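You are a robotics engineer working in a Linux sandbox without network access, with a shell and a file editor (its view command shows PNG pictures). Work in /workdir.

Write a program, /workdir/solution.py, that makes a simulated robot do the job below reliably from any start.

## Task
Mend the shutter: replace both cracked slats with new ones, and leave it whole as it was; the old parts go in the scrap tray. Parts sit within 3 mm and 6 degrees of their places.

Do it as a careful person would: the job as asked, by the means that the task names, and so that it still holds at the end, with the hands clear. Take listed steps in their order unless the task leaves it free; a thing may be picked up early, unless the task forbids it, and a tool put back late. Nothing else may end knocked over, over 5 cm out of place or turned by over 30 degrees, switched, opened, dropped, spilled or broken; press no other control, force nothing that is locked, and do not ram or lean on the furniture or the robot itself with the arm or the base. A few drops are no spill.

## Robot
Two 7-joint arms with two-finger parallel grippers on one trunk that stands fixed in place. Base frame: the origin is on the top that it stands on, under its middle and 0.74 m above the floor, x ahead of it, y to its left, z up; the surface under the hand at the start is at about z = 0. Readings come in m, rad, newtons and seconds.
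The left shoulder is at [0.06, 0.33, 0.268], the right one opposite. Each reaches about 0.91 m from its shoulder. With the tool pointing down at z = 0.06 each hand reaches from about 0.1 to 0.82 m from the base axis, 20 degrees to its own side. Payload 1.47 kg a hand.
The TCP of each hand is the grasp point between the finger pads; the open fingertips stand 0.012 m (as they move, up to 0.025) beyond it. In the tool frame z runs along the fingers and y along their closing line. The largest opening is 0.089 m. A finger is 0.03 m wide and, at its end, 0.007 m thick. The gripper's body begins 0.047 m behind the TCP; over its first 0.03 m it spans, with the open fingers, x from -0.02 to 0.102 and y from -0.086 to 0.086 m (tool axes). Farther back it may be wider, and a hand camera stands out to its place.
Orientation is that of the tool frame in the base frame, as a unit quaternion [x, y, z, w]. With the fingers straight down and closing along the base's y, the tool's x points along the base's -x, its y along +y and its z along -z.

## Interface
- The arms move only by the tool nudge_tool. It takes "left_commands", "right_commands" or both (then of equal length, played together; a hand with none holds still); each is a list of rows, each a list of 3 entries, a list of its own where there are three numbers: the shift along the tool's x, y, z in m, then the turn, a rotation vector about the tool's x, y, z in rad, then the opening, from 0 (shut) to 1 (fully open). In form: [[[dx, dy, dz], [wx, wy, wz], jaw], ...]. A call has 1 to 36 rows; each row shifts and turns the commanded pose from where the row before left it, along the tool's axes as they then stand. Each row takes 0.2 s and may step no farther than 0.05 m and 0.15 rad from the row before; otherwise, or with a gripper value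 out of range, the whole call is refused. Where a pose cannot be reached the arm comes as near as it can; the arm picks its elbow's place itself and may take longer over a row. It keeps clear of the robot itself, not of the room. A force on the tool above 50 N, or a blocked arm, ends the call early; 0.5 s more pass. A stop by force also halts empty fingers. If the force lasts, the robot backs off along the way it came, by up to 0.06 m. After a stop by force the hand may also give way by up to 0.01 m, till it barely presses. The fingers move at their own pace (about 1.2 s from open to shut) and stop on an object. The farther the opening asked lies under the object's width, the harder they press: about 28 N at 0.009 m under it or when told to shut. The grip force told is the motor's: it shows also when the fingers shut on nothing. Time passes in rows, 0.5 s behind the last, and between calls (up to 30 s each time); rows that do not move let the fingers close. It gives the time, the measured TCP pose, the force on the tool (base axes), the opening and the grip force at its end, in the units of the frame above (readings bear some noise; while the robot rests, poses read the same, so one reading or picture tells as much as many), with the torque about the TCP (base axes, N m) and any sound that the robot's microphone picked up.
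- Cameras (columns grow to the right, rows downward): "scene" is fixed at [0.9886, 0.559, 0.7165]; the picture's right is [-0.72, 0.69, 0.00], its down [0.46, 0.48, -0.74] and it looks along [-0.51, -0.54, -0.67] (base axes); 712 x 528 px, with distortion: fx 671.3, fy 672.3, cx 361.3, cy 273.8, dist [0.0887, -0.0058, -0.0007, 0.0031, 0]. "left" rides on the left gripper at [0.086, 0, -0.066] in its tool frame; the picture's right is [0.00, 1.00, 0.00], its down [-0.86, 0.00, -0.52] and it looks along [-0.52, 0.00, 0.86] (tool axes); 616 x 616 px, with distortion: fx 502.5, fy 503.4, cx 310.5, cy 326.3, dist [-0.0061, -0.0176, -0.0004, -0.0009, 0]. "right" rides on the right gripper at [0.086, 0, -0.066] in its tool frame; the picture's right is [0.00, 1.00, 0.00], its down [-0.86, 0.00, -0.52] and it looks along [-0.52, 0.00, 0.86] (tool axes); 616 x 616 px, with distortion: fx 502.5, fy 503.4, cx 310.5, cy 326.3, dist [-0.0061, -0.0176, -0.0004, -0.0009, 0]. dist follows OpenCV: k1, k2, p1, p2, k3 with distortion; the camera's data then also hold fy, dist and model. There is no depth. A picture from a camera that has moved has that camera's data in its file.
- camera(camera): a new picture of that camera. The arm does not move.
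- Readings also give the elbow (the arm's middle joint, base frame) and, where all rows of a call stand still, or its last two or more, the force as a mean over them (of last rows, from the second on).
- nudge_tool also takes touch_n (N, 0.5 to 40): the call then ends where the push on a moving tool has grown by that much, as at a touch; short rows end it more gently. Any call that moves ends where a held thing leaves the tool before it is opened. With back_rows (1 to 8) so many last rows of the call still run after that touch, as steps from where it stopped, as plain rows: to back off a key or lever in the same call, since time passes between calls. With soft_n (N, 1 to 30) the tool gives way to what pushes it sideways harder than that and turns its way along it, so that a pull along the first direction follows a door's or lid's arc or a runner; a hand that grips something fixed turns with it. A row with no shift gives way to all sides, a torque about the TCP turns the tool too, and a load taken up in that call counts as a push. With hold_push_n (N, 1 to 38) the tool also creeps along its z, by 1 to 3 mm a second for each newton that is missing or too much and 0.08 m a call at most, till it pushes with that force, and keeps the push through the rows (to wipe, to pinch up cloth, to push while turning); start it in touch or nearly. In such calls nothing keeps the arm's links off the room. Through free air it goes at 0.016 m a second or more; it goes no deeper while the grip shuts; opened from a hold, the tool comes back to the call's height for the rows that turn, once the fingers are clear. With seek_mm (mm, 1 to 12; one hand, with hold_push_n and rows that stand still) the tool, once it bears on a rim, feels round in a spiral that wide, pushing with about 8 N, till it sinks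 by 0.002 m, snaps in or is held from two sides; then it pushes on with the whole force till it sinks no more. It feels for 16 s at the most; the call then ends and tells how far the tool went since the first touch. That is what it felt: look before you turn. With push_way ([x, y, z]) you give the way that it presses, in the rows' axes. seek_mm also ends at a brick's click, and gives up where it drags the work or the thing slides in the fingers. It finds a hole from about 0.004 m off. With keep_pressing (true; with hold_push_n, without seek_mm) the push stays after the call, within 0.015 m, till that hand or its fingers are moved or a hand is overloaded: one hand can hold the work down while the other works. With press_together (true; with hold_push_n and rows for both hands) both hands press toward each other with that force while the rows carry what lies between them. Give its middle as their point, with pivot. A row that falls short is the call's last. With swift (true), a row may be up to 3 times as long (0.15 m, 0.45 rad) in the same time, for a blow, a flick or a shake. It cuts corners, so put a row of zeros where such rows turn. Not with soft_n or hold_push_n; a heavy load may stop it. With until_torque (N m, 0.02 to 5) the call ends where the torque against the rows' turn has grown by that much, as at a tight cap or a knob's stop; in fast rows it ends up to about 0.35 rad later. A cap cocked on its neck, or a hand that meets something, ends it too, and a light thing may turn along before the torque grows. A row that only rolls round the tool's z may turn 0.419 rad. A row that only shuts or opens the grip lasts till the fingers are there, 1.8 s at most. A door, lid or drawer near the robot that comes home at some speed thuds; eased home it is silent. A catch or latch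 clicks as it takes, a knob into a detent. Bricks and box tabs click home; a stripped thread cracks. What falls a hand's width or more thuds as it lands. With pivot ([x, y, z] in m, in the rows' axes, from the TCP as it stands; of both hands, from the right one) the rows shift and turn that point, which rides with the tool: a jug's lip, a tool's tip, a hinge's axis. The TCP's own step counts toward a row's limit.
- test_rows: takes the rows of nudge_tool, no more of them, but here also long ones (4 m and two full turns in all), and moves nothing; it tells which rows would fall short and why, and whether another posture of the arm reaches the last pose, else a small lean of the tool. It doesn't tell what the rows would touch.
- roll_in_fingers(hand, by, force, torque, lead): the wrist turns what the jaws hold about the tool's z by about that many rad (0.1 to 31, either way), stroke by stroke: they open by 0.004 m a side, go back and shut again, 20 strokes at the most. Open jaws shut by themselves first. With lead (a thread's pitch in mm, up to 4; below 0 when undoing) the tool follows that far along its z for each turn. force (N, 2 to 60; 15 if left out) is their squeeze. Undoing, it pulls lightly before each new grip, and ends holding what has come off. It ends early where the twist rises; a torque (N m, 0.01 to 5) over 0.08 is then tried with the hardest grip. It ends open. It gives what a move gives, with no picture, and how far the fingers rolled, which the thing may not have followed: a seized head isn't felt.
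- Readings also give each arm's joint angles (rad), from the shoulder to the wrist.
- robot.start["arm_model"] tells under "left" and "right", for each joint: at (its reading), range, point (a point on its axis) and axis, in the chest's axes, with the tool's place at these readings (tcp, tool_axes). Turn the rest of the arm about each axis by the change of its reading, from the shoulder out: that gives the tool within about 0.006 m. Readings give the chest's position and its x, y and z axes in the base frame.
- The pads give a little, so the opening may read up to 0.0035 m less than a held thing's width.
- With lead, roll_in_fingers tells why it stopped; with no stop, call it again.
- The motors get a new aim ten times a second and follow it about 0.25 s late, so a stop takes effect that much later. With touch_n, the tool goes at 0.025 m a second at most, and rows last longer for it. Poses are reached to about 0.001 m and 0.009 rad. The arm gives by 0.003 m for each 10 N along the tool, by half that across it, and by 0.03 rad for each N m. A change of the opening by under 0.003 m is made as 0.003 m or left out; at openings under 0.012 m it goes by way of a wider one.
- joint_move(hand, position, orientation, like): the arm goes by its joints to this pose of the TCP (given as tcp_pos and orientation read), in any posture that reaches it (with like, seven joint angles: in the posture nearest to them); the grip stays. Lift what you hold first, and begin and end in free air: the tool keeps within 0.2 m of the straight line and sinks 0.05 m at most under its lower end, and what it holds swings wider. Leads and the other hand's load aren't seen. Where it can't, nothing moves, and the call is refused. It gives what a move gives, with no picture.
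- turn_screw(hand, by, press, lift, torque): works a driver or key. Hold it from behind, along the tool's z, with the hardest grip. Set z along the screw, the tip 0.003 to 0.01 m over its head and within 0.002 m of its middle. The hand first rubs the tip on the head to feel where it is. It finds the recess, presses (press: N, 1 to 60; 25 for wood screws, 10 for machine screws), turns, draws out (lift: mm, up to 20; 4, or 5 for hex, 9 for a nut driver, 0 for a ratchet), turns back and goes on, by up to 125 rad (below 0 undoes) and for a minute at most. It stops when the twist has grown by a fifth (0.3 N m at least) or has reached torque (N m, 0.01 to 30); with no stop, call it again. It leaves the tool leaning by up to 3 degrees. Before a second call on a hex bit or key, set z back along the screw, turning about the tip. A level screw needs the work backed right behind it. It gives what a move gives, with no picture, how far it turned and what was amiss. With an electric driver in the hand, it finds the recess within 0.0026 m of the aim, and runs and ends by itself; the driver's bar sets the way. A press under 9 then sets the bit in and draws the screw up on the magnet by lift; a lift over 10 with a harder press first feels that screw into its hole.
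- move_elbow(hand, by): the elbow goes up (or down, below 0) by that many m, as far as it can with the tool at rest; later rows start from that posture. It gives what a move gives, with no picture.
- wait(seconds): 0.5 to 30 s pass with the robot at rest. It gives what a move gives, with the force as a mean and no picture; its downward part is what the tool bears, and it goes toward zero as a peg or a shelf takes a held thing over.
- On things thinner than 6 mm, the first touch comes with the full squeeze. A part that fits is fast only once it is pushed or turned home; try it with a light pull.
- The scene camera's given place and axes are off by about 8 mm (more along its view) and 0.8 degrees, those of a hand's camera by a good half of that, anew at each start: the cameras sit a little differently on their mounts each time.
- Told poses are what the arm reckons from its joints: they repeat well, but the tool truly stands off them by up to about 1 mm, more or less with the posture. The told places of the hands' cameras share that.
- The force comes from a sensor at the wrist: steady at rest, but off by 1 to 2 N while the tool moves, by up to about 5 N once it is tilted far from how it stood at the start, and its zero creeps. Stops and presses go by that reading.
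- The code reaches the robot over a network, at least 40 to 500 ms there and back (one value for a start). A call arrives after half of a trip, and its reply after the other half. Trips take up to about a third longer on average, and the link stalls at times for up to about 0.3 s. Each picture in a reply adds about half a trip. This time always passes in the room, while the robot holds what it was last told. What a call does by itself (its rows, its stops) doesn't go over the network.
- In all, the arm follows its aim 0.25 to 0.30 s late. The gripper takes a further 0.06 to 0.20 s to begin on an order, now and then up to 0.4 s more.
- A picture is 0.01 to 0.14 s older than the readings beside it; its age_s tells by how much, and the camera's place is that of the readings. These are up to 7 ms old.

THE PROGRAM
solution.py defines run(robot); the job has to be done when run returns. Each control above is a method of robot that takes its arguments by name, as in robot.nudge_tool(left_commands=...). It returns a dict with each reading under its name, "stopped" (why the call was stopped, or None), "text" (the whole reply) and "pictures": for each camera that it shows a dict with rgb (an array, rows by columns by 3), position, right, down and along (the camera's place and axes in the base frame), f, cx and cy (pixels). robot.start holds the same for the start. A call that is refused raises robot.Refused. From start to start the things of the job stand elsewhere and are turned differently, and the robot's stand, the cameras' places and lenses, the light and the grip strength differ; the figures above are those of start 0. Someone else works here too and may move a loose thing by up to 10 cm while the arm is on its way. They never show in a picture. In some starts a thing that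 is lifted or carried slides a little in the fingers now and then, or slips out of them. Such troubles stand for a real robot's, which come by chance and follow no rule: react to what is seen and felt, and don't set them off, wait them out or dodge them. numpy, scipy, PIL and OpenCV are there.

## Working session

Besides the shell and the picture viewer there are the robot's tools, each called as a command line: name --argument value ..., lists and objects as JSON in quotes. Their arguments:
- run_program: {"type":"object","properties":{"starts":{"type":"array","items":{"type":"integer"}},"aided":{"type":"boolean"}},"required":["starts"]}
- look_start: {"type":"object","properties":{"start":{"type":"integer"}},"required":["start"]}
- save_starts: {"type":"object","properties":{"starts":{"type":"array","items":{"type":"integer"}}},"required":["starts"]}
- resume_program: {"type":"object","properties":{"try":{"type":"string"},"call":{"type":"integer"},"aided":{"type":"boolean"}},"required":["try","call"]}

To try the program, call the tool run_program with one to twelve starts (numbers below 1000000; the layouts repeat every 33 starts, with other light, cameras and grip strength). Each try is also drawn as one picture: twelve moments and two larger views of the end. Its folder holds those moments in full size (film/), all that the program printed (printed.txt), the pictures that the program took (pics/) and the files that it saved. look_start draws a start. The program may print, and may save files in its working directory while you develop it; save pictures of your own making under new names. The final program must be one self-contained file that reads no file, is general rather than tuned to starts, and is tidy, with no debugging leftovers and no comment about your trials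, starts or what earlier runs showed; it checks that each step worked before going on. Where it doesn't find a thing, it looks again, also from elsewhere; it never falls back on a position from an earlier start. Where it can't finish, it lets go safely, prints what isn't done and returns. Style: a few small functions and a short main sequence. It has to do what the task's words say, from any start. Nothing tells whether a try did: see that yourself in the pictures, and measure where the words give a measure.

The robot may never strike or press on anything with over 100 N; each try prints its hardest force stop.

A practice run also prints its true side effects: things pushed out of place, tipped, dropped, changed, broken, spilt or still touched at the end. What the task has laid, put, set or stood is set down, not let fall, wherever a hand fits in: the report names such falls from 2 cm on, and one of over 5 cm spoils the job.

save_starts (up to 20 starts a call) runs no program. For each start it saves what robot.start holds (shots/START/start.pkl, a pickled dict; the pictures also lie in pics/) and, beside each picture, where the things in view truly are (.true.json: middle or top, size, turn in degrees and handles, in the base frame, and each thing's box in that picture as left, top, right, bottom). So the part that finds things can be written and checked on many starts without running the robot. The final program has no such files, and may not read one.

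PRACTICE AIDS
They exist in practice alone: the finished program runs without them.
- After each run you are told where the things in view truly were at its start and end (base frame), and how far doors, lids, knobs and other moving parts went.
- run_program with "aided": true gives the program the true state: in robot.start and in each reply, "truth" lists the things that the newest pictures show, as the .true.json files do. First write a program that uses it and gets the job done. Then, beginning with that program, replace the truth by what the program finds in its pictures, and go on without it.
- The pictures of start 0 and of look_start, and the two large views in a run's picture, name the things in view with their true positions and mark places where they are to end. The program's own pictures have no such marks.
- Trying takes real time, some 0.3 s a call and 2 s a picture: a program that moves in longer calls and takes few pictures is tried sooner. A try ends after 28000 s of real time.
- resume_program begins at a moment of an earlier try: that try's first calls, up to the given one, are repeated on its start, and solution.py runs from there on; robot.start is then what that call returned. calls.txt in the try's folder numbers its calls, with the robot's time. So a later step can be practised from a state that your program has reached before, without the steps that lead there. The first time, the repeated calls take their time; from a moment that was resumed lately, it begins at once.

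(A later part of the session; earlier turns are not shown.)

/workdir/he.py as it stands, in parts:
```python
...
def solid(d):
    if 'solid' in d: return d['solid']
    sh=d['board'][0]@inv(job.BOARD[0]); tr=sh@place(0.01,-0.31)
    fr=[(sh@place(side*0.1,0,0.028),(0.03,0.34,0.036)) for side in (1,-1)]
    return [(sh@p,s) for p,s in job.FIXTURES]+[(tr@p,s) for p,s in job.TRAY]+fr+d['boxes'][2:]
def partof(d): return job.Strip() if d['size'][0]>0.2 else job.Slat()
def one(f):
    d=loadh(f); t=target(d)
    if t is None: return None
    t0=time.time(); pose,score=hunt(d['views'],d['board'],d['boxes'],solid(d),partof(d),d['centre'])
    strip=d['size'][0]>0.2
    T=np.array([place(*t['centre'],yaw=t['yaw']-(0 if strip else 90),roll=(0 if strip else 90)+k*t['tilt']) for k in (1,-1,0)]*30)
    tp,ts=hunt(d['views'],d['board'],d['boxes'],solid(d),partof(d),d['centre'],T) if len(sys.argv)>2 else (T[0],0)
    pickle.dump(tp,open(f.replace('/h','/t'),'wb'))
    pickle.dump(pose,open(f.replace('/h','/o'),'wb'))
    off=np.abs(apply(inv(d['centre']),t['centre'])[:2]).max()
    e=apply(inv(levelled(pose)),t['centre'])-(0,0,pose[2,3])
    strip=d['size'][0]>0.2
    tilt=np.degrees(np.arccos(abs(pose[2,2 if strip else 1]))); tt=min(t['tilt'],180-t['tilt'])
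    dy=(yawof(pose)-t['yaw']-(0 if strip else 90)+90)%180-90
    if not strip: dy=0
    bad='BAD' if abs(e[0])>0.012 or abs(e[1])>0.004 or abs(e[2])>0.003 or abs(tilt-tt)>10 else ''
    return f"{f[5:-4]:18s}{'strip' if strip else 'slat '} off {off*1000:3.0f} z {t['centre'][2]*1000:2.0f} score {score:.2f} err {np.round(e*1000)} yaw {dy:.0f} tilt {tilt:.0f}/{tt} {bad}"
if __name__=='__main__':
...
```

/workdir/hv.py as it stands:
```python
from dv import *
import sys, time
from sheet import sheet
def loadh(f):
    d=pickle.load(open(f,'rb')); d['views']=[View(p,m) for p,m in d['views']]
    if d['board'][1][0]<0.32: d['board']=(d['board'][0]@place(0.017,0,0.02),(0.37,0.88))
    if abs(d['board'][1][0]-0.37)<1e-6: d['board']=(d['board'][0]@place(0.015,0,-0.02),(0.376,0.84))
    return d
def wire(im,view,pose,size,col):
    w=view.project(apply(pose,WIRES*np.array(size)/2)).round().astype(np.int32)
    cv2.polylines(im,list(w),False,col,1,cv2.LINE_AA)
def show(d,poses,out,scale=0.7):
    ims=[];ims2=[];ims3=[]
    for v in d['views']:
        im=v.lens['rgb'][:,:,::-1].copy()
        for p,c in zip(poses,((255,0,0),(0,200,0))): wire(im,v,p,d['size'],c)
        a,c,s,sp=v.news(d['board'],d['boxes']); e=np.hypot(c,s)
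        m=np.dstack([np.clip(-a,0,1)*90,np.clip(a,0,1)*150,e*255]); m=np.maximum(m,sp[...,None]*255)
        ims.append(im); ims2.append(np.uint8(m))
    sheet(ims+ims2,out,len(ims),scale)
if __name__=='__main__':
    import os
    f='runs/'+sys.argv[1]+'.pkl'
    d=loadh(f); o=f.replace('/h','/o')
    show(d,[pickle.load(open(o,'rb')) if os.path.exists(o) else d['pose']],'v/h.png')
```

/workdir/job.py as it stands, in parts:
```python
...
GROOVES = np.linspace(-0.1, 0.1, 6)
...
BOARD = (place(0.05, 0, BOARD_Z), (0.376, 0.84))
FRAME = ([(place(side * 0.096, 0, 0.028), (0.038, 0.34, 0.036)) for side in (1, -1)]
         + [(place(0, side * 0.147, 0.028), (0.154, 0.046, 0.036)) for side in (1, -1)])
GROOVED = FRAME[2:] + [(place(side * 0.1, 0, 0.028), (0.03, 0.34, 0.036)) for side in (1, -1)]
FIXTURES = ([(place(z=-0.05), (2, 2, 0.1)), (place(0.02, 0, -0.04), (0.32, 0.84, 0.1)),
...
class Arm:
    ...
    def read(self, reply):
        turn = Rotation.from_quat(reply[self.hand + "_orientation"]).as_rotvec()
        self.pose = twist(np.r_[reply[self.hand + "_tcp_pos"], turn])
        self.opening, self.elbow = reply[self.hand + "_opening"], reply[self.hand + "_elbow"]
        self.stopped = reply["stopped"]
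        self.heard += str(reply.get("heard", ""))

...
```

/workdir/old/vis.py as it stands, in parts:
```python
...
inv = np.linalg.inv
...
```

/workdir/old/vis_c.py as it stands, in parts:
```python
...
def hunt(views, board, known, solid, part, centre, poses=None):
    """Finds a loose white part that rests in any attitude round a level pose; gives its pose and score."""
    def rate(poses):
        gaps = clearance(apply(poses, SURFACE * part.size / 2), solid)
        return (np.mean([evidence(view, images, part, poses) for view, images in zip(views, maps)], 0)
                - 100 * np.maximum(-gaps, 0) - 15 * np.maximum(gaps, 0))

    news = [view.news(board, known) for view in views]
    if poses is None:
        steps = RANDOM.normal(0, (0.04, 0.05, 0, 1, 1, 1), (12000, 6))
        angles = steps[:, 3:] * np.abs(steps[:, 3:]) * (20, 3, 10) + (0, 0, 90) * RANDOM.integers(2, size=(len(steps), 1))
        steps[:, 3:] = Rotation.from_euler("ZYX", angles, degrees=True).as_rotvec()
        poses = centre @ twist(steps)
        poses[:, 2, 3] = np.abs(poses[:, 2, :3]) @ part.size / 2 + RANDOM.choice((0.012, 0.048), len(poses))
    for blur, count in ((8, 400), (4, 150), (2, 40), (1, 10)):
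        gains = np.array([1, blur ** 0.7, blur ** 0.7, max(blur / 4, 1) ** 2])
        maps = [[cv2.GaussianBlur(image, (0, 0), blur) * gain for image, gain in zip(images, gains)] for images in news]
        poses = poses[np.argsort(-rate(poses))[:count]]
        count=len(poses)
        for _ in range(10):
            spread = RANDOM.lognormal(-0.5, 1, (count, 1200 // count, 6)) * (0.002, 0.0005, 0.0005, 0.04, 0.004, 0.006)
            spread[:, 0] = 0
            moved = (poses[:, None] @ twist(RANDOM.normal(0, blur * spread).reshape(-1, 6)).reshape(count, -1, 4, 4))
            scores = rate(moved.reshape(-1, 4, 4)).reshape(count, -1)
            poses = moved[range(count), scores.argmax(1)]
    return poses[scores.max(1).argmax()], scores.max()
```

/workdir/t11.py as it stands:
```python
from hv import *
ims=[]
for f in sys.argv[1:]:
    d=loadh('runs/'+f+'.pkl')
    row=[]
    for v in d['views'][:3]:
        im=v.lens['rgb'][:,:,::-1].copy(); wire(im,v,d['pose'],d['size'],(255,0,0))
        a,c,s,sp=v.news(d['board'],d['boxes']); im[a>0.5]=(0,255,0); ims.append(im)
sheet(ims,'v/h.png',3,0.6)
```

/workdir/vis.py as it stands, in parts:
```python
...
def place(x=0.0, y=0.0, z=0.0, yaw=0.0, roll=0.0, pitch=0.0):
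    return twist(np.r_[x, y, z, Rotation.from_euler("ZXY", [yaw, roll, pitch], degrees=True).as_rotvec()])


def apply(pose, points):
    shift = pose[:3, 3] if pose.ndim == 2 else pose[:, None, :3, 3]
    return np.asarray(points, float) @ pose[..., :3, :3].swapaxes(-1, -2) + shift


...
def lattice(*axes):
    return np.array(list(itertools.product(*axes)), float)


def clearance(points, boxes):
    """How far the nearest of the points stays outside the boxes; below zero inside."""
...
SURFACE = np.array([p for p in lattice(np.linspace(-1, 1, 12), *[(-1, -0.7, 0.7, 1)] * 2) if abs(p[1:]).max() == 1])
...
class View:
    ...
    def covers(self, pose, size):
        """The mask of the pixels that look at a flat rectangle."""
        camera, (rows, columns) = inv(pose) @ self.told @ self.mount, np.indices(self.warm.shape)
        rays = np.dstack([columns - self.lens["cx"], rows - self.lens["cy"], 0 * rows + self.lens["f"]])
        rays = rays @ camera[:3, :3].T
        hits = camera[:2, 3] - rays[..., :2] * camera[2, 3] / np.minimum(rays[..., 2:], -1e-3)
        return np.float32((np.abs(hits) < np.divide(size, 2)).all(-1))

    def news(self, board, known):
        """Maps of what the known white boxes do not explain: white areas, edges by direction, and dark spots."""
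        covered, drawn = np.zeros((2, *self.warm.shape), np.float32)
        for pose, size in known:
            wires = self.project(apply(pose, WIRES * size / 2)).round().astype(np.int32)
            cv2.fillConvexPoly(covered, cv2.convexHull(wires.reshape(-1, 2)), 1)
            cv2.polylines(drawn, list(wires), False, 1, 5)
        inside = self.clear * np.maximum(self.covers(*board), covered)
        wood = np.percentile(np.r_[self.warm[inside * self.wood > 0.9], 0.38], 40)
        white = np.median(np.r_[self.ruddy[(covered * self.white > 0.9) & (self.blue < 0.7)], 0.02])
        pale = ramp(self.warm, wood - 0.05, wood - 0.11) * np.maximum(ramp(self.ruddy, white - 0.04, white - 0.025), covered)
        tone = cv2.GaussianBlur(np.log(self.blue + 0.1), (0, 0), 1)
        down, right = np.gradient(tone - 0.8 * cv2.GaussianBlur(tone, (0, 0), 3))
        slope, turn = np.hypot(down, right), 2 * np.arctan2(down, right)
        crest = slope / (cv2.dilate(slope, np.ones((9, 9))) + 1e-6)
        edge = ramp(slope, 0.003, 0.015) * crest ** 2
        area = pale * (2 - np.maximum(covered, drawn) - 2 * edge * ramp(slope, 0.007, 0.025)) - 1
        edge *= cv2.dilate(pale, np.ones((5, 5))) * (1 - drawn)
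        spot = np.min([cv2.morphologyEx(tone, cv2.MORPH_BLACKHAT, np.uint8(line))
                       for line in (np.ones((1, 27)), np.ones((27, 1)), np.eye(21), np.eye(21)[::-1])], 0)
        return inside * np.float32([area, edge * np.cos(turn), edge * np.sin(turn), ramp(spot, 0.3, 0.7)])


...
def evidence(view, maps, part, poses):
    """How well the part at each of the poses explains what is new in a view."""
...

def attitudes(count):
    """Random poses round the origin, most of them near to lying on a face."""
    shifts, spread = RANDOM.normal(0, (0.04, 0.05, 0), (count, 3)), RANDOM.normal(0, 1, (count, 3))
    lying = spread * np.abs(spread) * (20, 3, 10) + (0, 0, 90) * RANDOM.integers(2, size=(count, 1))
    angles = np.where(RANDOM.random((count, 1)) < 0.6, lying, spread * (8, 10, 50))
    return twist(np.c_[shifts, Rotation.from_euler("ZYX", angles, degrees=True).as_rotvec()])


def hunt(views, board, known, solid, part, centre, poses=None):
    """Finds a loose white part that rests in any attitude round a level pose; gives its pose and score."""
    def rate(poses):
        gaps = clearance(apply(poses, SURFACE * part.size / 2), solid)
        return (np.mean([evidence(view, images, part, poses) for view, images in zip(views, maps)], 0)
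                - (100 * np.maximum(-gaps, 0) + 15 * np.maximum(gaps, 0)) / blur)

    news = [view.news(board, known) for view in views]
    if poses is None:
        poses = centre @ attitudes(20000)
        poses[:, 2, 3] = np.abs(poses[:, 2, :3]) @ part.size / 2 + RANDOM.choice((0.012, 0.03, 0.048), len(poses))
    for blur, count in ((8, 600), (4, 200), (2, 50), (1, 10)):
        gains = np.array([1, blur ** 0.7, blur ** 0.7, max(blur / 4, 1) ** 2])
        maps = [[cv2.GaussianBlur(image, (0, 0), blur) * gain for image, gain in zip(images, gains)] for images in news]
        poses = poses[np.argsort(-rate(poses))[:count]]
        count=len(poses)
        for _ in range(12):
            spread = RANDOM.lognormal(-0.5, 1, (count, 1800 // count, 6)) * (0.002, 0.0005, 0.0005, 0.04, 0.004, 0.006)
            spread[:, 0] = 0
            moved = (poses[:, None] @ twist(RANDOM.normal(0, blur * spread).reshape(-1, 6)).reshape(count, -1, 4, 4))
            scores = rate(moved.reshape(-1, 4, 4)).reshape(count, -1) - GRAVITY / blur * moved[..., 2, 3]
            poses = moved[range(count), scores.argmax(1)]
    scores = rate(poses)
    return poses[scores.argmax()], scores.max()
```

```bash
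cat /tmp/bash_jobs.1000/619524e7a9b5/stdout | sed 's/  */ /g'
```

```text
start12/h174 off 6 z 22 score 1.02 err [-0. -1. -0.] tilt 8/18 	 1.02 err [-0. -1. 0.] tilt 8/18 BAD
start1/h087 off 41 z 45 score 0.31 err [-10. 1. -5.] tilt 53/54 BAD 	 0.27 err [-1. 0. -2.] tilt 52/54 
start1/h112 off 17 z 45 score 0.23 err [-1. 0. -2.] tilt 52/54 	 0.23 err [-1. 0. -1.] tilt 53/54 
start7/h156 off 58 z 22 score 0.81 err [-2. -1. 1.] tilt 34/34 	 0.82 err [-1. -1. 1.] tilt 34/34 
start7/h171 off 3 z 23 score 0.96 err [-3. -3. -2.] tilt 54/40 BAD 	 0.85 err [ -1. 2. -10.] tilt 9/40 BAD
start10/h088 off 55 z 21 score 0.55 err [ -7. -12. -4.] tilt 4/29 BAD 	 0.55 err [ 4. -13. -4.] tilt 6/29 BAD
start10/h094 off 12 z 21 score 0.68 err [ -4. -6. -11.] tilt 53/29 BAD 	 0.66 err [ -4. -6. -10.] tilt 53/29 BAD
start10/h110 off 7 z 50 score 0.55 err [-7. 0. -5.] tilt 16/0 BAD 	 0.55 err [-8. 0. -5.] tilt 16/0 BAD
start10/h122 off 0 z 50 score 0.55 err [-2. 0. -5.] tilt 16/0 BAD 	 0.55 err [-2. 0. -4.] tilt 14/0 BAD
start10/h134 off 3 z 50 score 0.57 err [-2. 0. -4.] tilt 14/0 BAD 	 0.56 err [-1. 0. -4.] tilt 13/0 BAD
start10/h178 off 14 z 50 score 0.71 err [ 1. -0. -1.] tilt 7/0 	 0.70 err [ 1. -0. -0.] tilt 7/0 
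start10/h236 off 25 z 50 score 0.38 err [ 0. 0. -4.] tilt 13/0 BAD 	 0.33 err [ 0. -0. -2.] tilt 4/0 
start10/h248 off 4 z 50 score 0.34 err [ 1. -1. -1.] tilt 3/0 	 0.34 err [ 1. -0. -1.] tilt 2/0 
start10/h260 off 3 z 50 score 0.36 err [ 1. -0. -1.] tilt 2/0 	 0.35 err [ 1. -1. -0.] tilt 2/0 
start11/h087 off 38 z 50 score 0.78 err [-1. -1. 1.] tilt 3/0 	 0.78 err [-0. -1. 1.] tilt 2/0 
start11/h186 off 10 z 14 score 1.45 err [-2. 0. -4.] tilt 11/0 BAD 	 1.45 err [-2. 0. -4.] tilt 11/0 BAD
start11/h224 off 29 z 14 score 1.47 err [-2. 0. -3.] tilt 9/0 BAD 	 1.47 err [-2. 0. -4.] tilt 10/0 BAD
start17/h086 off 34 z 50 score 0.53 err [-0. 0. 0.] tilt 2/0 	 0.53 err [-0. 0. 0.] tilt 1/0 
start17/h099 off 4 z 50 score 0.66 err [-1. -0. 1.] tilt 14/0 BAD 	 0.62 err [-0. -1. 2.] tilt 12/0 BAD
start17/h113 off 7 z 50 score 0.43 err [-3. 1. -2.] tilt 7/0 	 0.41 err [-2. 1. -1.] tilt 7/0 
start17/h125 off 4 z 50 score 0.38 err [-3. 0. -2.] tilt 8/0 	 0.38 err [-3. 0. -2.] tilt 8/0 
start17/h155 off 25 z 50 score 0.36 err [-1. -1. -3.] tilt 13/0 BAD 	 0.34 err [-1. -1. -1.] tilt 8/0 
start17/h181 off 4 z 50 score 0.53 err [-0. -2. 9.] tilt 41/0 BAD 	 0.52 err [-0. -2. 9.] tilt 42/0 BAD
start17/h223 off 23 z 50 score 0.29 err [-5. -3. -4.] tilt 14/0 BAD 	 0.29 err [ 1. -6. 11.] tilt 44/0 BAD
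start17/h250 off 7 z 50 score 0.72 err [-5. -1. -2.] tilt 8/0 	 0.71 err [-5. -1. -2.] tilt 8/0 
start17/h300 off 25 z 50 score 0.46 err [-1. -1. 1.] tilt 0/0 	 0.46 err [-1. -1. 1.] tilt 0/0 
start17/h474 off 19 z 50 score 0.32 err [-1. 0. -2.] tilt 7/0 	 0.31 err [-1. 0. -2.] tilt 6/0 
start17/h486 off 2 z 50 score 0.31 err [-1. 1. -5.] tilt 17/0 BAD 	 0.30 err [-1. -0. 0.] tilt 1/0 
start17/h516 off 49 z 50 score 0.40 err [-2. 0. 0.] tilt 1/0 	 0.40 err [-2. 0. 0.] tilt 1/0 
start3/h128 off 25 z 50 score 0.44 err [ 1. -0. 0.] tilt 1/0 	 0.43 err [ 7. -0. 0.] tilt 1/0 
start3/h146 off 8 z 50 score 0.48 err [ 6. -0. -1.] tilt 7/0 	 0.48 err [ 6. -0. -1.] tilt 7/0 
start3/h159 off 35 z 50 score 0.52 err [2. 0. 0.] tilt 0/0 	 0.52 err [2. 0. 0.] tilt 0/0 
start5/h163 off 65 z 30 score 0.52 err [-1. -2. 5.] tilt 35/15 BAD 	 0.52 err [-1. -2. 5.] tilt 35/15 BAD
start8/h070 off 53 z 46 score 0.25 err [-5. -3. -2.] tilt 82/70 BAD 	 0.25 err [-5. -3. -2.] tilt 82/70 BAD
start8/h088 off 3 z 46 score 0.26 err [-11. -3. -3.] tilt 81/70 BAD 	 0.26 err [-10. -3. -2.] tilt 81/70 BAD
start8/h146 off 46 z 50 score 0.60 err [ 0. -1. 1.] tilt 1/0 	 0.60 err [ 1. -1. 1.] tilt 0/0 
start8/h206 off 44 z 45 score 0.17 err [ 3. -1. -15.] tilt 58/55 BAD 	 0.17 err [-0. 0. -1.] tilt 56/55 
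start8/h218 off 76 z 45 score 0.34 err [-10. -0. -4.] tilt 54/55 BAD 	 0.33 err [-1. -0. -2.] tilt 54/55 
start8/h224 off 9 z 45 score 0.17 err [-4. -0. -5.] tilt 55/55 BAD 	 0.20 err [ 0. -0. -0.] tilt 55/55 
start8/h236 off 22 z 45 score 0.22 err [ 0. 0. -1.] tilt 53/55 	 0.21 err [ 2. -0. -1.] tilt 53/55 
```

```bash
cd /workdir && python - <<'E'
s=open('vis.py').read()
s=s.replace(" - GRAVITY / blur * moved[..., 2, 3]","").replace("    scores = rate(poses)\n    return poses[scores.argmax()], scores.max()\n","    return poses[scores.max(1).argmax()], scores.max()\n")
s=s.replace('''        gaps = clearance(apply(poses, SURFACE * part.size / 2), solid)
        return (np.mean([evidence(view, images, part, poses) for view, images in zip(views, maps)], 0)
                - (100 * np.maximum(-gaps, 0) + 15 * np.maximum(gaps, 0)) / blur)
''','''        shown = np.mean([evidence(view, images, part, poses) for view, images in zip(views, maps)], 0)
        return shown - unrest(part, poses, solid) / blur
''')
s=s.replace('''def attitudes(''','''def unrest(part, poses, solid):
    """A penalty for poses that cut into the solid boxes or lack support on one side."""
    points = apply(poses, SURFACE * part.size / 2)
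    gaps = clearance(points[..., None, :], solid)
    across = ((points - poses[:, None, :3, 3]) * np.cross((0, 0, 1), poses[:, None, :3, 0])).sum(-1)
    hover = [np.where(side > 0, gaps, 1).min(1) for side in (across, -across, SURFACE[:, 0], -SURFACE[:, 0])]
    return 100 * np.maximum(-gaps.min(1), 0) + GRAVITY * np.max(hover, 0).clip(0)


def attitudes(''')
open('vis.py','w').write(s)
E
export OMP_NUM_THREADS=1; G=30 python he.py "$(cat set1)" | cut -c5- | sed 's/slat  //; s/yaw 0 //; s/  */ /g'
```

```text
start12/h174 off 6 z 22 score 0.99 err [-0. -1. 1.] tilt 8/18 
start1/h087 off 41 z 45 score 0.28 err [-10. 1. -4.] tilt 53/54 BAD
start1/h112 off 17 z 45 score 0.22 err [-5. 1. -2.] tilt 52/54 
start7/h156 off 58 z 22 score 0.73 err [-1. -1. 1.] tilt 34/34 
start7/h171 off 3 z 23 score 0.81 err [-0. 0. 3.] tilt 40/40 
start10/h088 off 55 z 21 score 0.51 err [ -8. -13. -4.] tilt 7/29 BAD
start10/h094 off 12 z 21 score 0.58 err [ 1. 0. -1.] tilt 29/29 
start10/h110 off 7 z 50 score 0.50 err [-0. 0. -0.] tilt 0/0 
start10/h122 off 0 z 50 score 0.42 err [ 1. 0. -0.] tilt 0/0 
start10/h134 off 3 z 50 score 0.44 err [-5. 0. 0.] tilt 0/0 
start10/h178 off 14 z 50 score 0.48 err [ 1. -0. -2.] tilt 8/0 
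start10/h236 off 25 z 50 score 0.32 err [ 1. -2. 0.] tilt 0/0 
start10/h248 off 4 z 50 score 0.33 err [ 2. -1. 0.] tilt 0/0 
start10/h260 off 3 z 50 score 0.34 err [ 1. -1. 0.] tilt 0/0 
start11/h087 off 38 z 50 score 0.74 err [ 0. -1. 1.] tilt 2/0 
start11/h186 off 10 z 14 score 1.35 err [-1. -0. -1.] tilt 1/0 
start11/h224 off 29 z 14 score 1.32 err [-2. 0. -4.] tilt 9/0 BAD
start17/h086 off 34 z 50 score 0.49 err [-0. 0. 0.] tilt 1/0 
start17/h099 off 4 z 50 score 0.62 err [ 0. -0. 1.] tilt 12/0 BAD
start17/h113 off 7 z 50 score 0.41 err [-2. -3. 8.] tilt 44/0 BAD
start17/h125 off 4 z 50 score 0.34 err [-2. 1. -1.] tilt 7/0 
start17/h155 off 25 z 50 score 0.34 err [-2. -1. -3.] tilt 13/0 BAD
start17/h181 off 4 z 50 score 0.52 err [-0. -2. 9.] tilt 40/0 BAD
start17/h223 off 23 z 50 score 0.29 err [-5. -3. -4.] tilt 14/0 BAD
start17/h250 off 7 z 50 score 0.66 err [ 0. -0. 1.] tilt 1/0 
start17/h300 off 25 z 50 score 0.46 err [-1. -1. 1.] tilt 0/0 
start17/h474 off 19 z 50 score 0.30 err [-1. 0. 0.] tilt 0/0 
start17/h486 off 2 z 50 score 0.31 err [-1. 0. 0.] tilt 1/0 
start17/h516 off 49 z 50 score 0.40 err [-2. 0. 0.] tilt 0/0 
start3/h128 off 25 z 50 score 0.42 err [ 2. -0. 0.] tilt 1/0 
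start3/h146 off 8 z 50 score 0.41 err [ 2. -0. 0.] tilt 0/0 
start3/h159 off 35 z 50 score 0.52 err [2. 0. 1.] tilt 0/0 
start5/h163 off 65 z 30 score 0.50 err [-1. -2. 5.] tilt 34/15 BAD
start8/h070 off 53 z 46 score 0.27 err [-22. -1. -5.] tilt 71/70 BAD
start8/h088 off 3 z 46 score 0.26 err [-11. -3. -3.] tilt 81/70 BAD
start8/h146 off 46 z 50 score 0.59 err [ 0. -1. 1.] tilt 1/0 
start8/h206 off 44 z 45 score 0.15 err [ 2. -0. -0.] tilt 54/55 
start8/h218 off 76 z 45 score 0.32 err [-11. -0. -4.] tilt 54/55 BAD
start8/h224 off 9 z 45 score 0.21 err [-9. -0. -2.] tilt 54/55 
start8/h236 off 22 z 45 score 0.24 err [-9. 0. -2.] tilt 55/55 
```

```bash
cd /workdir && python - <<'E'
s=open('job.py').read()
s=s.replace("GROOVED = FRAME[2:] + [(place(side * 0.1, 0, 0.028), (0.03, 0.34, 0.036)) for side in (1, -1)]",
"""GROOVED = (FRAME[2:] + [(place(side * 0.1, 0, 0.028), (0.03, 0.34, 0.036)) for side in (1, -1)]
           + [(place(x, y + 0.029, 0.043), (0.008, 0.026, 0.006)) for x, y in lattice((0.081, -0.081), GROOVES)])""")
open('job.py','w').write(s)
s=open('he.py').read()
s=s.replace("""    if 'solid' in d: return d['solid']
    sh=d['board'][0]@inv(job.BOARD[0]); tr=sh@place(0.01,-0.31)
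""","""    sh=d['board'][0]@inv(job.BOARD[0]); tr=sh@place(0.01,-0.31)
    if 'solid' in d: return d['solid']+([] if len(d['solid'])>40 else [(sh@p,s) for p,s in job.GROOVED[4:]])
""")
open('he.py','w').write(s)
E
export OMP_NUM_THREADS=1; G=30 python he.py "021_start17/h(099|113|125|155|181|223|143|348|355|523)|021_start10/h(088|178|140|291|297)|021_start8/h(106|112|212|242|248|254|260|270|300)|021_start3/h(134|177|183|189|195)|020_start1/h(118|124)|016_start7/h(074|092|068|080)" | cut -c5- | sed 's/slat  //; s/yaw 0 //; s/  */ /g'
```

```text
start7/h068 strip off 154 z 57 score 0.38 err [ 1. -19. 5.] yaw -11 tilt 4/2 BAD
start7/h074 strip off 254 z 57 score 0.16 err [-60. 127. 2.] yaw -83 tilt 9/2 BAD
start7/h080 strip off 102 z 57 score 0.35 err [-1. -0. -6.] yaw -2 tilt 83/2 BAD
start7/h092 strip off 276 z 57 score 0.17 err [-138. -429. 47.] yaw -84 tilt 25/2 BAD
start1/h118 off 197 z 45 score 0.05 err [ -22. -241. -4.] tilt 0/54 BAD
start1/h124 off 377 z 45 score 0.20 err [ -41. -535. 37.] tilt 3/54 BAD
start10/h088 off 55 z 21 score 0.51 err [ -7. -13. -4.] tilt 6/29 BAD
start10/h140 off 405 z 50 score 0.22 err [-64. 574. 23.] tilt 82/0 BAD
start10/h178 off 14 z 50 score 0.48 err [ 1. -0. -1.] tilt 8/0 
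start10/h291 off 250 z 50 score 0.04 err [ -10. -296. 0.] tilt 0/0 BAD
start10/h297 off 430 z 50 score 0.19 err [ -38. -588. 42.] tilt 3/0 BAD
start17/h099 off 4 z 50 score 0.62 err [-1. 0. 1.] tilt 11/0 BAD
start17/h113 off 7 z 50 score 0.42 err [-2. -2. 7.] tilt 39/0 BAD
start17/h125 off 4 z 50 score 0.34 err [-1. 1. -2.] tilt 7/0 
start17/h143 off 375 z 50 score 0.13 err [ 6. 224. 14.] tilt 42/0 BAD
start17/h155 off 25 z 50 score 0.34 err [-2. -1. -3.] tilt 13/0 BAD
start17/h181 off 4 z 50 score 0.52 err [-0. -2. 9.] tilt 41/0 BAD
start17/h223 off 23 z 50 score 0.29 err [-5. -3. -4.] tilt 14/0 BAD
start17/h348 off 177 z 50 score 0.29 err [ -80. -317. 26.] tilt 77/0 BAD
start17/h355 off 299 z 50 score 0.25 err [-106. -317. 26.] tilt 79/0 BAD
start17/h523 off 229 z 50 score 0.27 err [ -98. -367. 26.] tilt 75/0 BAD
start3/h134 off 145 z 50 score 0.38 err [105. 282. 34.] tilt 29/0 BAD
start3/h177 off 253 z 50 score 0.04 err [ -9. -298. 0.] tilt 0/0 BAD
start3/h183 off 292 z 50 score 0.04 err [-295. -209. 31.] tilt 28/0 BAD
start3/h189 off 433 z 50 score 0.07 err [ -78. -587. 31.] tilt 82/0 BAD
start3/h195 off 346 z 50 score 0.03 err [245. 157. 31.] tilt 27/0 BAD
start8/h106 off 186 z 46 score 0.04 err [ 66. -32. -18.] tilt 89/70 BAD
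start8/h112 off 366 z 46 score 0.16 err [ -45. -524. 39.] tilt 3/70 BAD
start8/h212 off 164 z 45 score 0.25 err [-86. 318. 20.] tilt 75/55 BAD
start8/h242 off 108 z 45 score 0.04 err [ 12. 13. -14.] tilt 84/55 BAD
start8/h248 off 202 z 45 score 0.04 err [ -19. -247. -4.] tilt 0/55 BAD
start8/h254 off 152 z 45 score 0.01 err [-123. -108. -19.] tilt 81/55 BAD
start8/h260 off 382 z 45 score 0.20 err [ -34. -540. 37.] tilt 3/55 BAD
start8/h270 off 188 z 45 score -0.00 err [-194. -153. 7.] tilt 87/55 BAD
start8/h300 off 202 z 45 score 0.04 err [ 2. -201. 164.] tilt 86/55 BAD
```

```bash
cd /workdir && cat clr.py | head -60; python clr.py '021_start5' 0.075 | cut -c1-150 | head -30; grep -n "leaflet" runs/021_start5/log.txt runs/021_start10/log.txt | cut -c1-150
```

```text
from kin import *
import sys,glob
def seg(a,b,n=25): return np.linspace(a,b,n)
def leaf(n):
    t=[t for t in truth(n%33) if 'leaflet' in t['name']]
    if not t: return None
    P=place(*t[0]['centre'][:2],yaw=t[0]['yaw']-90)
    return apply(P,[(0.0965-0.16*k,y,0.265*k) for k in np.linspace(0,1,20) for y in np.linspace(-0.21,0.21,43)])
def gaps(hand,q,L):
    p=fk(hand,q,points=True); T=fk(hand,q)
    links={'up':seg(p[1],p[2]),'fore':seg(p[3],p[4]),'wrist':seg(p[6],T[:3,3])}
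    return {k:norm(v[:,None]-L,axis=2).min() for k,v in links.items()},p
if __name__=='__main__':
  for d in sorted(glob.glob('runs/'+sys.argv[1])):
    n=int(d.split('start')[1]); L=leaf(n); print('==',d)
    if L is None: continue
    for line in open(d+'/joints.txt'):
        k,where,ql,qr=eval(line)
        for hand,q in (('left',ql),('right',qr)):
            g,p=gaps(hand,q,L)
            if min(g.values())<float(sys.argv[2]): print(k,hand[0],where[-40:],{a:round(b*1000) for a,b in g.items() if b<0.09},'q',np.round(q[:4],2),'tcp',fk(hand,q)[:3,3])
== runs/021_start5
runs/021_start5/log.txt:242:      TRUE shutter leaflet [0.202, 0.047, 0.133] yaw 85.0 tilt 0 [0.0, 0.265]
runs/021_start5/log.txt:280:      TRUE shutter leaflet [0.208, 0.049, 0.133] yaw 83.0 tilt 0 [0.0, 0.265]
runs/021_start10/log.txt:131:      TRUE shutter leaflet [0.211, 0.055, 0.133] yaw 83.0 tilt 0 [0.0, 0.265]
runs/021_start10/log.txt:169:      TRUE shutter leaflet [0.214, 0.055, 0.133] yaw 82.0 tilt 0 [0.0, 0.265]
```

```bash
cd /workdir && sed -i "s/wire(im,v,d\['pose'\]/wire(im,v,pickle.load(open('runs\/'+f.replace('\/h','\/o')+'.pkl','rb'))/; s/sheet(ims,'v\/h.png',3,0.6)/sheet(ims,'v\/h.png',3,0.5)/" t11.py && python t11.py 021_start3/h134 021_start8/h212 021_start17/h348 020_start1/h124 021_start17/h181
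```

```text
(no output)
```

View /workdir/v/h.png

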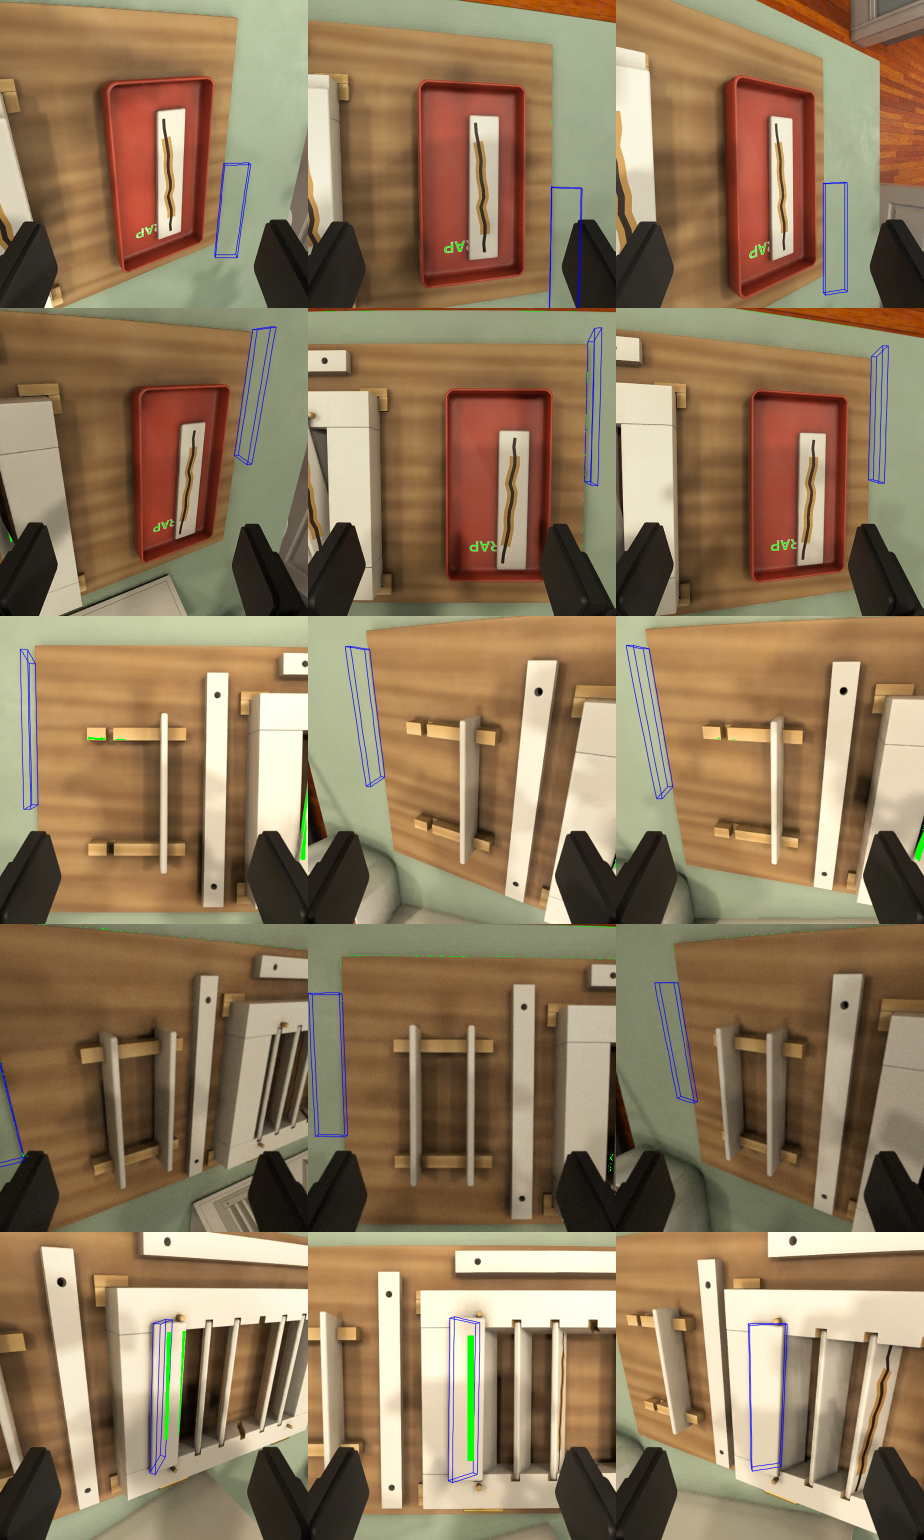

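```bash
cd /workdir && python - <<'E'
s=open('vis.py').read()
s=s.replace("inside = self.clear * np.maximum(self.covers(*board), covered)","inside = np.maximum(self.covers(*board), covered)")
s=s.replace("        tone = cv2.GaussianBlur(np.log(self.blue + 0.1), (0, 0), 1)\n","        pale *= inside\n        tone = cv2.GaussianBlur(np.log(self.blue + 0.1), (0, 0), 1)\n")
s=s.replace("return inside * np.float32([area,","return self.clear * np.float32([area,")
open('vis.py','w').write(s)
s=open('he.py').read()
s=s.replace("score {score:.2f}","score {score:.2f}{f'/{ts:.2f}({norm(tp[:3,3]-t[chr(99)+chr(101)+chr(110)+chr(116)+chr(114)+chr(101)])*1000:.0f})' if ts else ''}")
open('he.py','w').write(s)
E
export OMP_NUM_THREADS=1; python he.py "021_start17/h(113|155|181|223)|021_start10/h(088|178)|021_start5/h163|021_start8/h(070|088)|021_start11/h224" 1 | cut -c5- | sed 's/slat  //; s/yaw 0 //; s/  */ /g';  python he.py "021_start17/h(143|348)|021_start10/h(140|297)|021_start8/h(112|212)|021_start3/h(134)|020_start1/h(124)|016_start7/h(074|092)|017_start2/h(200|234)" | cut -c5- | sed 's/slat  //; s/yaw 0 //; s/  */ /g'
```

```text
start10/h088 off 55 z 21 score 0.51/0.47(17) err [ -7. -13. -4.] tilt 7/29 BAD
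start10/h178 off 14 z 50 score 0.48/0.48(2) err [ 1. -0. -2.] tilt 8/0 
start11/h224 off 29 z 14 score 1.32/1.32(4) err [-1. -0. -0.] tilt 1/0 
start17/h113 off 7 z 50 score 0.41/0.38(3) err [-2. -2. 7.] tilt 39/0 BAD
start17/h155 off 25 z 50 score 0.34/0.34(4) err [-2. -1. -3.] tilt 13/0 BAD
start17/h181 off 4 z 50 score 0.52/0.44(2) err [-0. -2. 10.] tilt 42/0 BAD
start17/h223 off 23 z 50 score 0.29/0.27(9) err [-4. -3. -4.] tilt 14/0 BAD
start5/h163 off 65 z 30 score 0.50/0.50(5) err [-1. -2. 5.] tilt 34/15 BAD
start8/h070 off 53 z 46 score 0.25/0.25(23) err [-6. -3. -2.] tilt 81/70 BAD
start8/h088 off 3 z 46 score 0.26/0.26(11) err [-11. -3. -3.] tilt 81/70 BAD
start7/h074 strip off 254 z 57 score 0.14 err [-79. 88. 0.] yaw 88 tilt 87/2 BAD
start7/h092 strip off 276 z 57 score 0.09 err [ 5. -176. -2.] yaw 10 tilt 52/2 BAD
start2/h200 strip off 17 z 12 score 1.75 err [-3. -1. -3.] tilt 33/35 BAD
start2/h234 strip off 13 z 7 score 1.34 err [ -0. -2. -11.] tilt 5/0 BAD
start1/h124 off 377 z 45 score 0.02 err [-301. -304. 26.] tilt 77/54 BAD
start10/h140 off 405 z 50 score 0.13 err [-10. 252. 15.] tilt 76/0 BAD
start10/h297 off 430 z 50 score 0.03 err [-236. -380. 28.] tilt 81/0 BAD
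start17/h143 off 375 z 50 score 0.12 err [ -7. 221. 18.] tilt 42/0 BAD
start17/h348 off 177 z 50 score 0.08 err [-17. -13. -14.] tilt 82/0 BAD
start3/h134 off 145 z 50 score 0.06 err [ 1. -1. -1.] tilt 2/0 
start8/h112 off 366 z 46 score 0.02 err [ -17. -236. -3.] tilt 0/70 BAD
start8/h212 off 164 z 45 score 0.05 err [-19. 15. -13.] tilt 76/55 BAD
```

```bash
cd /workdir && sed -n 215,282p runs/021_start5/log.txt | cut -c1-150 | grep -v "TRUE.*slat\|TRUE.*strip"; python clr.py '021_start5' 0.095 | cut -c1-150 | head -30
```

```text
151 l t=263 fit_slat>fetch_upright>fetch>pick p=[0.5102, 0.3305, 0.053] f=[0.0, 0.2, -0.5] o=0.0227  
152 l t=265 fit_slat>fetch_upright>fetch>pick>close_on>grip>jaws p=[0.5102, 0.3304, 0.0528] f=[0.1, -0.4, -0.7] o=0.0067  
153 l t=267 fit_slat>fetch_upright>fetch>lift>back p=[0.5106, 0.3302, 0.1053] f=[-0.5, 0.1, -0.9] o=0.0067  
    DROP fit_slat>slot_in>line_up>go 0 of 6
154 l t=272 fit_slat>slot_in>line_up>go p=[0.5032, 0.2391, 0.1292] f=[0.2, 0.0, -0.2] o=0.0  STOP the held thing left the tool
    # TROUBLE the part slipped out of the fingers
155 l t=274 recover>free_hands>let_go>jaws p=[0.5037, 0.2384, 0.1302] f=[0.1, 0.0, -0.4] o=0.0122  
156 l t=274 recover>free_hands>let_go>back p=[0.5034, 0.2477, 0.1584] f=[0.1, -0.3, -0.3] o=0.0122  
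157 l t=275 recover>free_hands>let_go>rise p=[0.5035, 0.2473, 0.1583] f=[0.2, -0.1, -0.5] o=0.0122  
158 l t=277 recover>search>scan>look_at>go p=[0.5184, 0.3149, 0.186] f=[0.1, 0.6, -0.4] o=0.0816  
159 PIC left recover>search>scan>look_at>look
160 l t=278 recover>search>scan>look_at>go p=[0.4564, 0.2322, 0.2071] f=[-0.2, 0.0, -0.5] o=0.089  
161 PIC left recover>search>scan>look_at>look
162 l t=280 recover>search>scan>look_at>go p=[0.5191, 0.1495, 0.1859] f=[0.4, 0.4, -0.6] o=0.089  
163 PIC left recover>search>scan>look_at>look
    # scan [0.4969 0.2988 0.0253] ypr=[-179.87   55.89  179.19] 0.586
164 l t=293 recover>search>scan>look_at>go p=[0.5324, 0.3814, 0.1859] f=[-0.4, -0.3, -0.4] o=0.089  
165 PIC left recover>search>scan>look_at>look
166 l t=295 recover>search>scan>look_at>go p=[0.4688, 0.2987, 0.2067] f=[0.0, -0.6, -0.7] o=0.089  
167 PIC left recover>search>scan>look_at>look
168 l t=296 recover>search>scan>look_at>go p=[0.5318, 0.2157, 0.1872] f=[0.0, 0.2, -0.5] o=0.089  
169 PIC left recover>search>scan>look_at>look
    # scan [0.497  0.2974 0.0294] ypr=[-179.97   75.69  179.26] 1.286
    # plan left 3.467 [ 0.  17.3 19.6 82.   0.   0. ] 0.053
170 l t=309 fit_slat>fetch_upright>fetch>pick>go p=[0.5172, 0.2867, 0.1258] f=[-0.2, 0.2, -0.2] o=0.0528  
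      TRUE shutter leaflet [0.202, 0.047, 0.133] yaw 85.0 tilt 0 [0.0, 0.265]
171 l t=310 fit_slat>fetch_upright>fetch>pick>go p=[0.5167, 0.292, 0.0708] f=[-0.2, 0.5, -0.4] o=0.0528  
172 l t=313 fit_slat>fetch_upright>fetch>pick p=[0.5177, 0.2951, 0.0489] f=[-0.7, 0.6, 1.0] o=0.0528  STOP TOUCH
173 l t=313 fit_slat>fetch_upright>fetch>pick>back p=[0.5174, 0.2952, 0.05] f=[0.2, 0.2, -0.5] o=0.0528  
174 l t=315 fit_slat>fetch_upright>fetch>pick>close_on>grip>jaws p=[0.5169, 0.2955, 0.0505] f=[-0.3, 0.2, -0.1] o=0.0358  
175 l t=317 fit_slat>fetch_upright>fetch>lift>back p=[0.5173, 0.2906, 0.0918] f=[0.2, 0.4, -0.2] o=0.0358  
176 l t=320 fit_slat>fetch_upright>regrasp>go p=[0.4865, 0.0801, 0.16] f=[-0.4, 0.1, -0.7] o=0.0358  
177 PIC left fit_slat>fetch_upright>regrasp>look
    # held [ 7.02  0.92 -0.41  0.73  0.16 -0.57] 0.586
    # droop 0.029
178 r t=322 fit_slat>fetch_upright>regrasp>go>raise_elbow p=[0.3805, -0.4997, 0.3287] f=[0.4, 0.4, -0.8] o=0.0406  
179 r t=327 fit_slat>fetch_upright>regrasp>go p=[0.4863, -0.0889, 0.1377] f=[0.4, 0.0, -0.7] o=0.0368  
180 r t=331 fit_slat>fetch_upright>regrasp p=[0.4865, -0.0091, 0.1369] f=[0.6, 0.2, -0.9] o=0.0368  
181 r t=333 fit_slat>fetch_upright>regrasp>grip>jaws p=[0.4865, -0.0089, 0.1373] f=[0.7, 0.5, 1.2] o=0.007  
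182 l t=334 fit_slat>fetch_upright>regrasp>jaws p=[0.4857, 0.0796, 0.1597] f=[0.1, 0.0, -0.6] o=0.0557  
183 l t=335 fit_slat>fetch_upright>regrasp>back p=[0.4855, 0.0795, 0.2295] f=[0.3, 0.1, -0.6] o=0.0557  
184 r t=338 fit_slat>fetch_upright>regrasp>go p=[0.4872, -0.0165, 0.1392] f=[0.6, 0.0, -1.0] o=0.0067  
185 l t=340 fit_slat>fetch_upright>regrasp>go p=[0.4874, 0.0798, 0.2108] f=[0.3, 0.1, -0.3] o=0.0317  
186 PIC left fit_slat>fetch_upright>regrasp>look
    # held [-7.25 -1.61 -0.52  0.09 -1.03 -0.29] 0.905
187 l t=343 fit_slat>fetch_upright>regrasp p=[0.4897, 0.0726, 0.1601] f=[-0.3, 0.4, -0.3] o=0.0317  
188 l t=345 fit_slat>fetch_upright>regrasp>close_on>grip>jaws p=[0.4893, 0.0726, 0.1599] f=[-1.7, 0.1, -0.5] o=0.0067  
189 r t=346 fit_slat>fetch_upright>regrasp>jaws p=[0.4872, -0.0164, 0.1391] f=[0.4, -0.1, -0.6] o=0.0368  
190 r t=348 fit_slat>fetch_upright>regrasp>park_helper>back p=[0.4868, -0.0965, 0.1401] f=[0.2, 0.0, -0.6] o=0.0368  
191 r t=349 fit_slat>fetch_upright>regrasp>park_helper>rise p=[0.486, -0.096, 0.1998] f=[0.0, 0.1, -0.7] o=0.0368  
192 r t=352 fit_slat>fetch_upright>regrasp>park_helper>unwind p=[0.3796, -0.4998, 0.3301] f=[0.4, 0.3, -0.8] o=0.0368  
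193 l t=355 fit_slat>square_up>go p=[0.5077, 0.2065, 0.1238] f=[-0.1, 0.4, -0.6] o=0.0067  
194 l t=358 fit_slat>square_up p=[0.5089, 0.2065, 0.0875] f=[0.0, 0.4, -0.2] o=0.0067  STOP TOUCH
195 l t=360 fit_slat>square_up>back p=[0.5074, 0.2073, 0.1167] f=[0.0, 0.6, -0.2] o=0.0067  
196 l t=361 fit_slat>slot_in>line_up>go p=[0.4993, 0.1268, 0.0988] f=[0.0, 0.1, -0.2] o=0.0067  
      TRUE shutter leaflet [0.208, 0.049, 0.133] yaw 83.0 tilt 0 [0.0, 0.265]
197 PIC left fit_slat>slot_in>line_up>look
    # shutter [ 0.4869  0.0603 -0.0009] ypr=[-0.13  0.02 -0.35] 0.987
== runs/021_start5
25 l remove_strip>go {} q [ 0.4   0.67 -0.03  1.5 ] tcp [0.642 0.099 0.09 ]
27 l remove_strip>put_down>go {} q [ 0.4   0.69 -0.03  1.52] tcp [0.641 0.1   0.07 ]
28 l remove_strip>put_down {'up': 87} q [ 0.4   0.74 -0.04  1.54] tcp [0.64  0.1   0.036]
29 l remove_strip>put_down>jaws {'up': 87} q [ 0.4   0.74 -0.04  1.54] tcp [0.64  0.1   0.036]
30 l remove_strip>put_down>back {} q [ 0.41  0.69 -0.04  1.52] tcp [0.641 0.101 0.071]
139 l scrap_slat>lay_in_tray>put_down>go {} q [ 1.09  0.65 -0.22  1.72] tcp [ 0.445 -0.221  0.083]
140 l scrap_slat>lay_in_tray>put_down {'up': 90} q [ 1.05  0.72 -0.17  1.7 ] tcp [ 0.444 -0.223  0.049]
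141 l scrap_slat>lay_in_tray>put_down>jaws {'up': 90} q [ 1.05  0.72 -0.17  1.7 ] tcp [ 0.444 -0.223  0.049]
239 l fit_strip>fetch_upright>fetch>pick {} q [-0.03  0.83  0.53  1.51] tcp [0.641 0.1   0.035]
240 l ch_upright>fetch>pick>close_on>grip>jaws {} q [-0.02  0.83  0.53  1.52] tcp [0.641 0.101 0.035]
```

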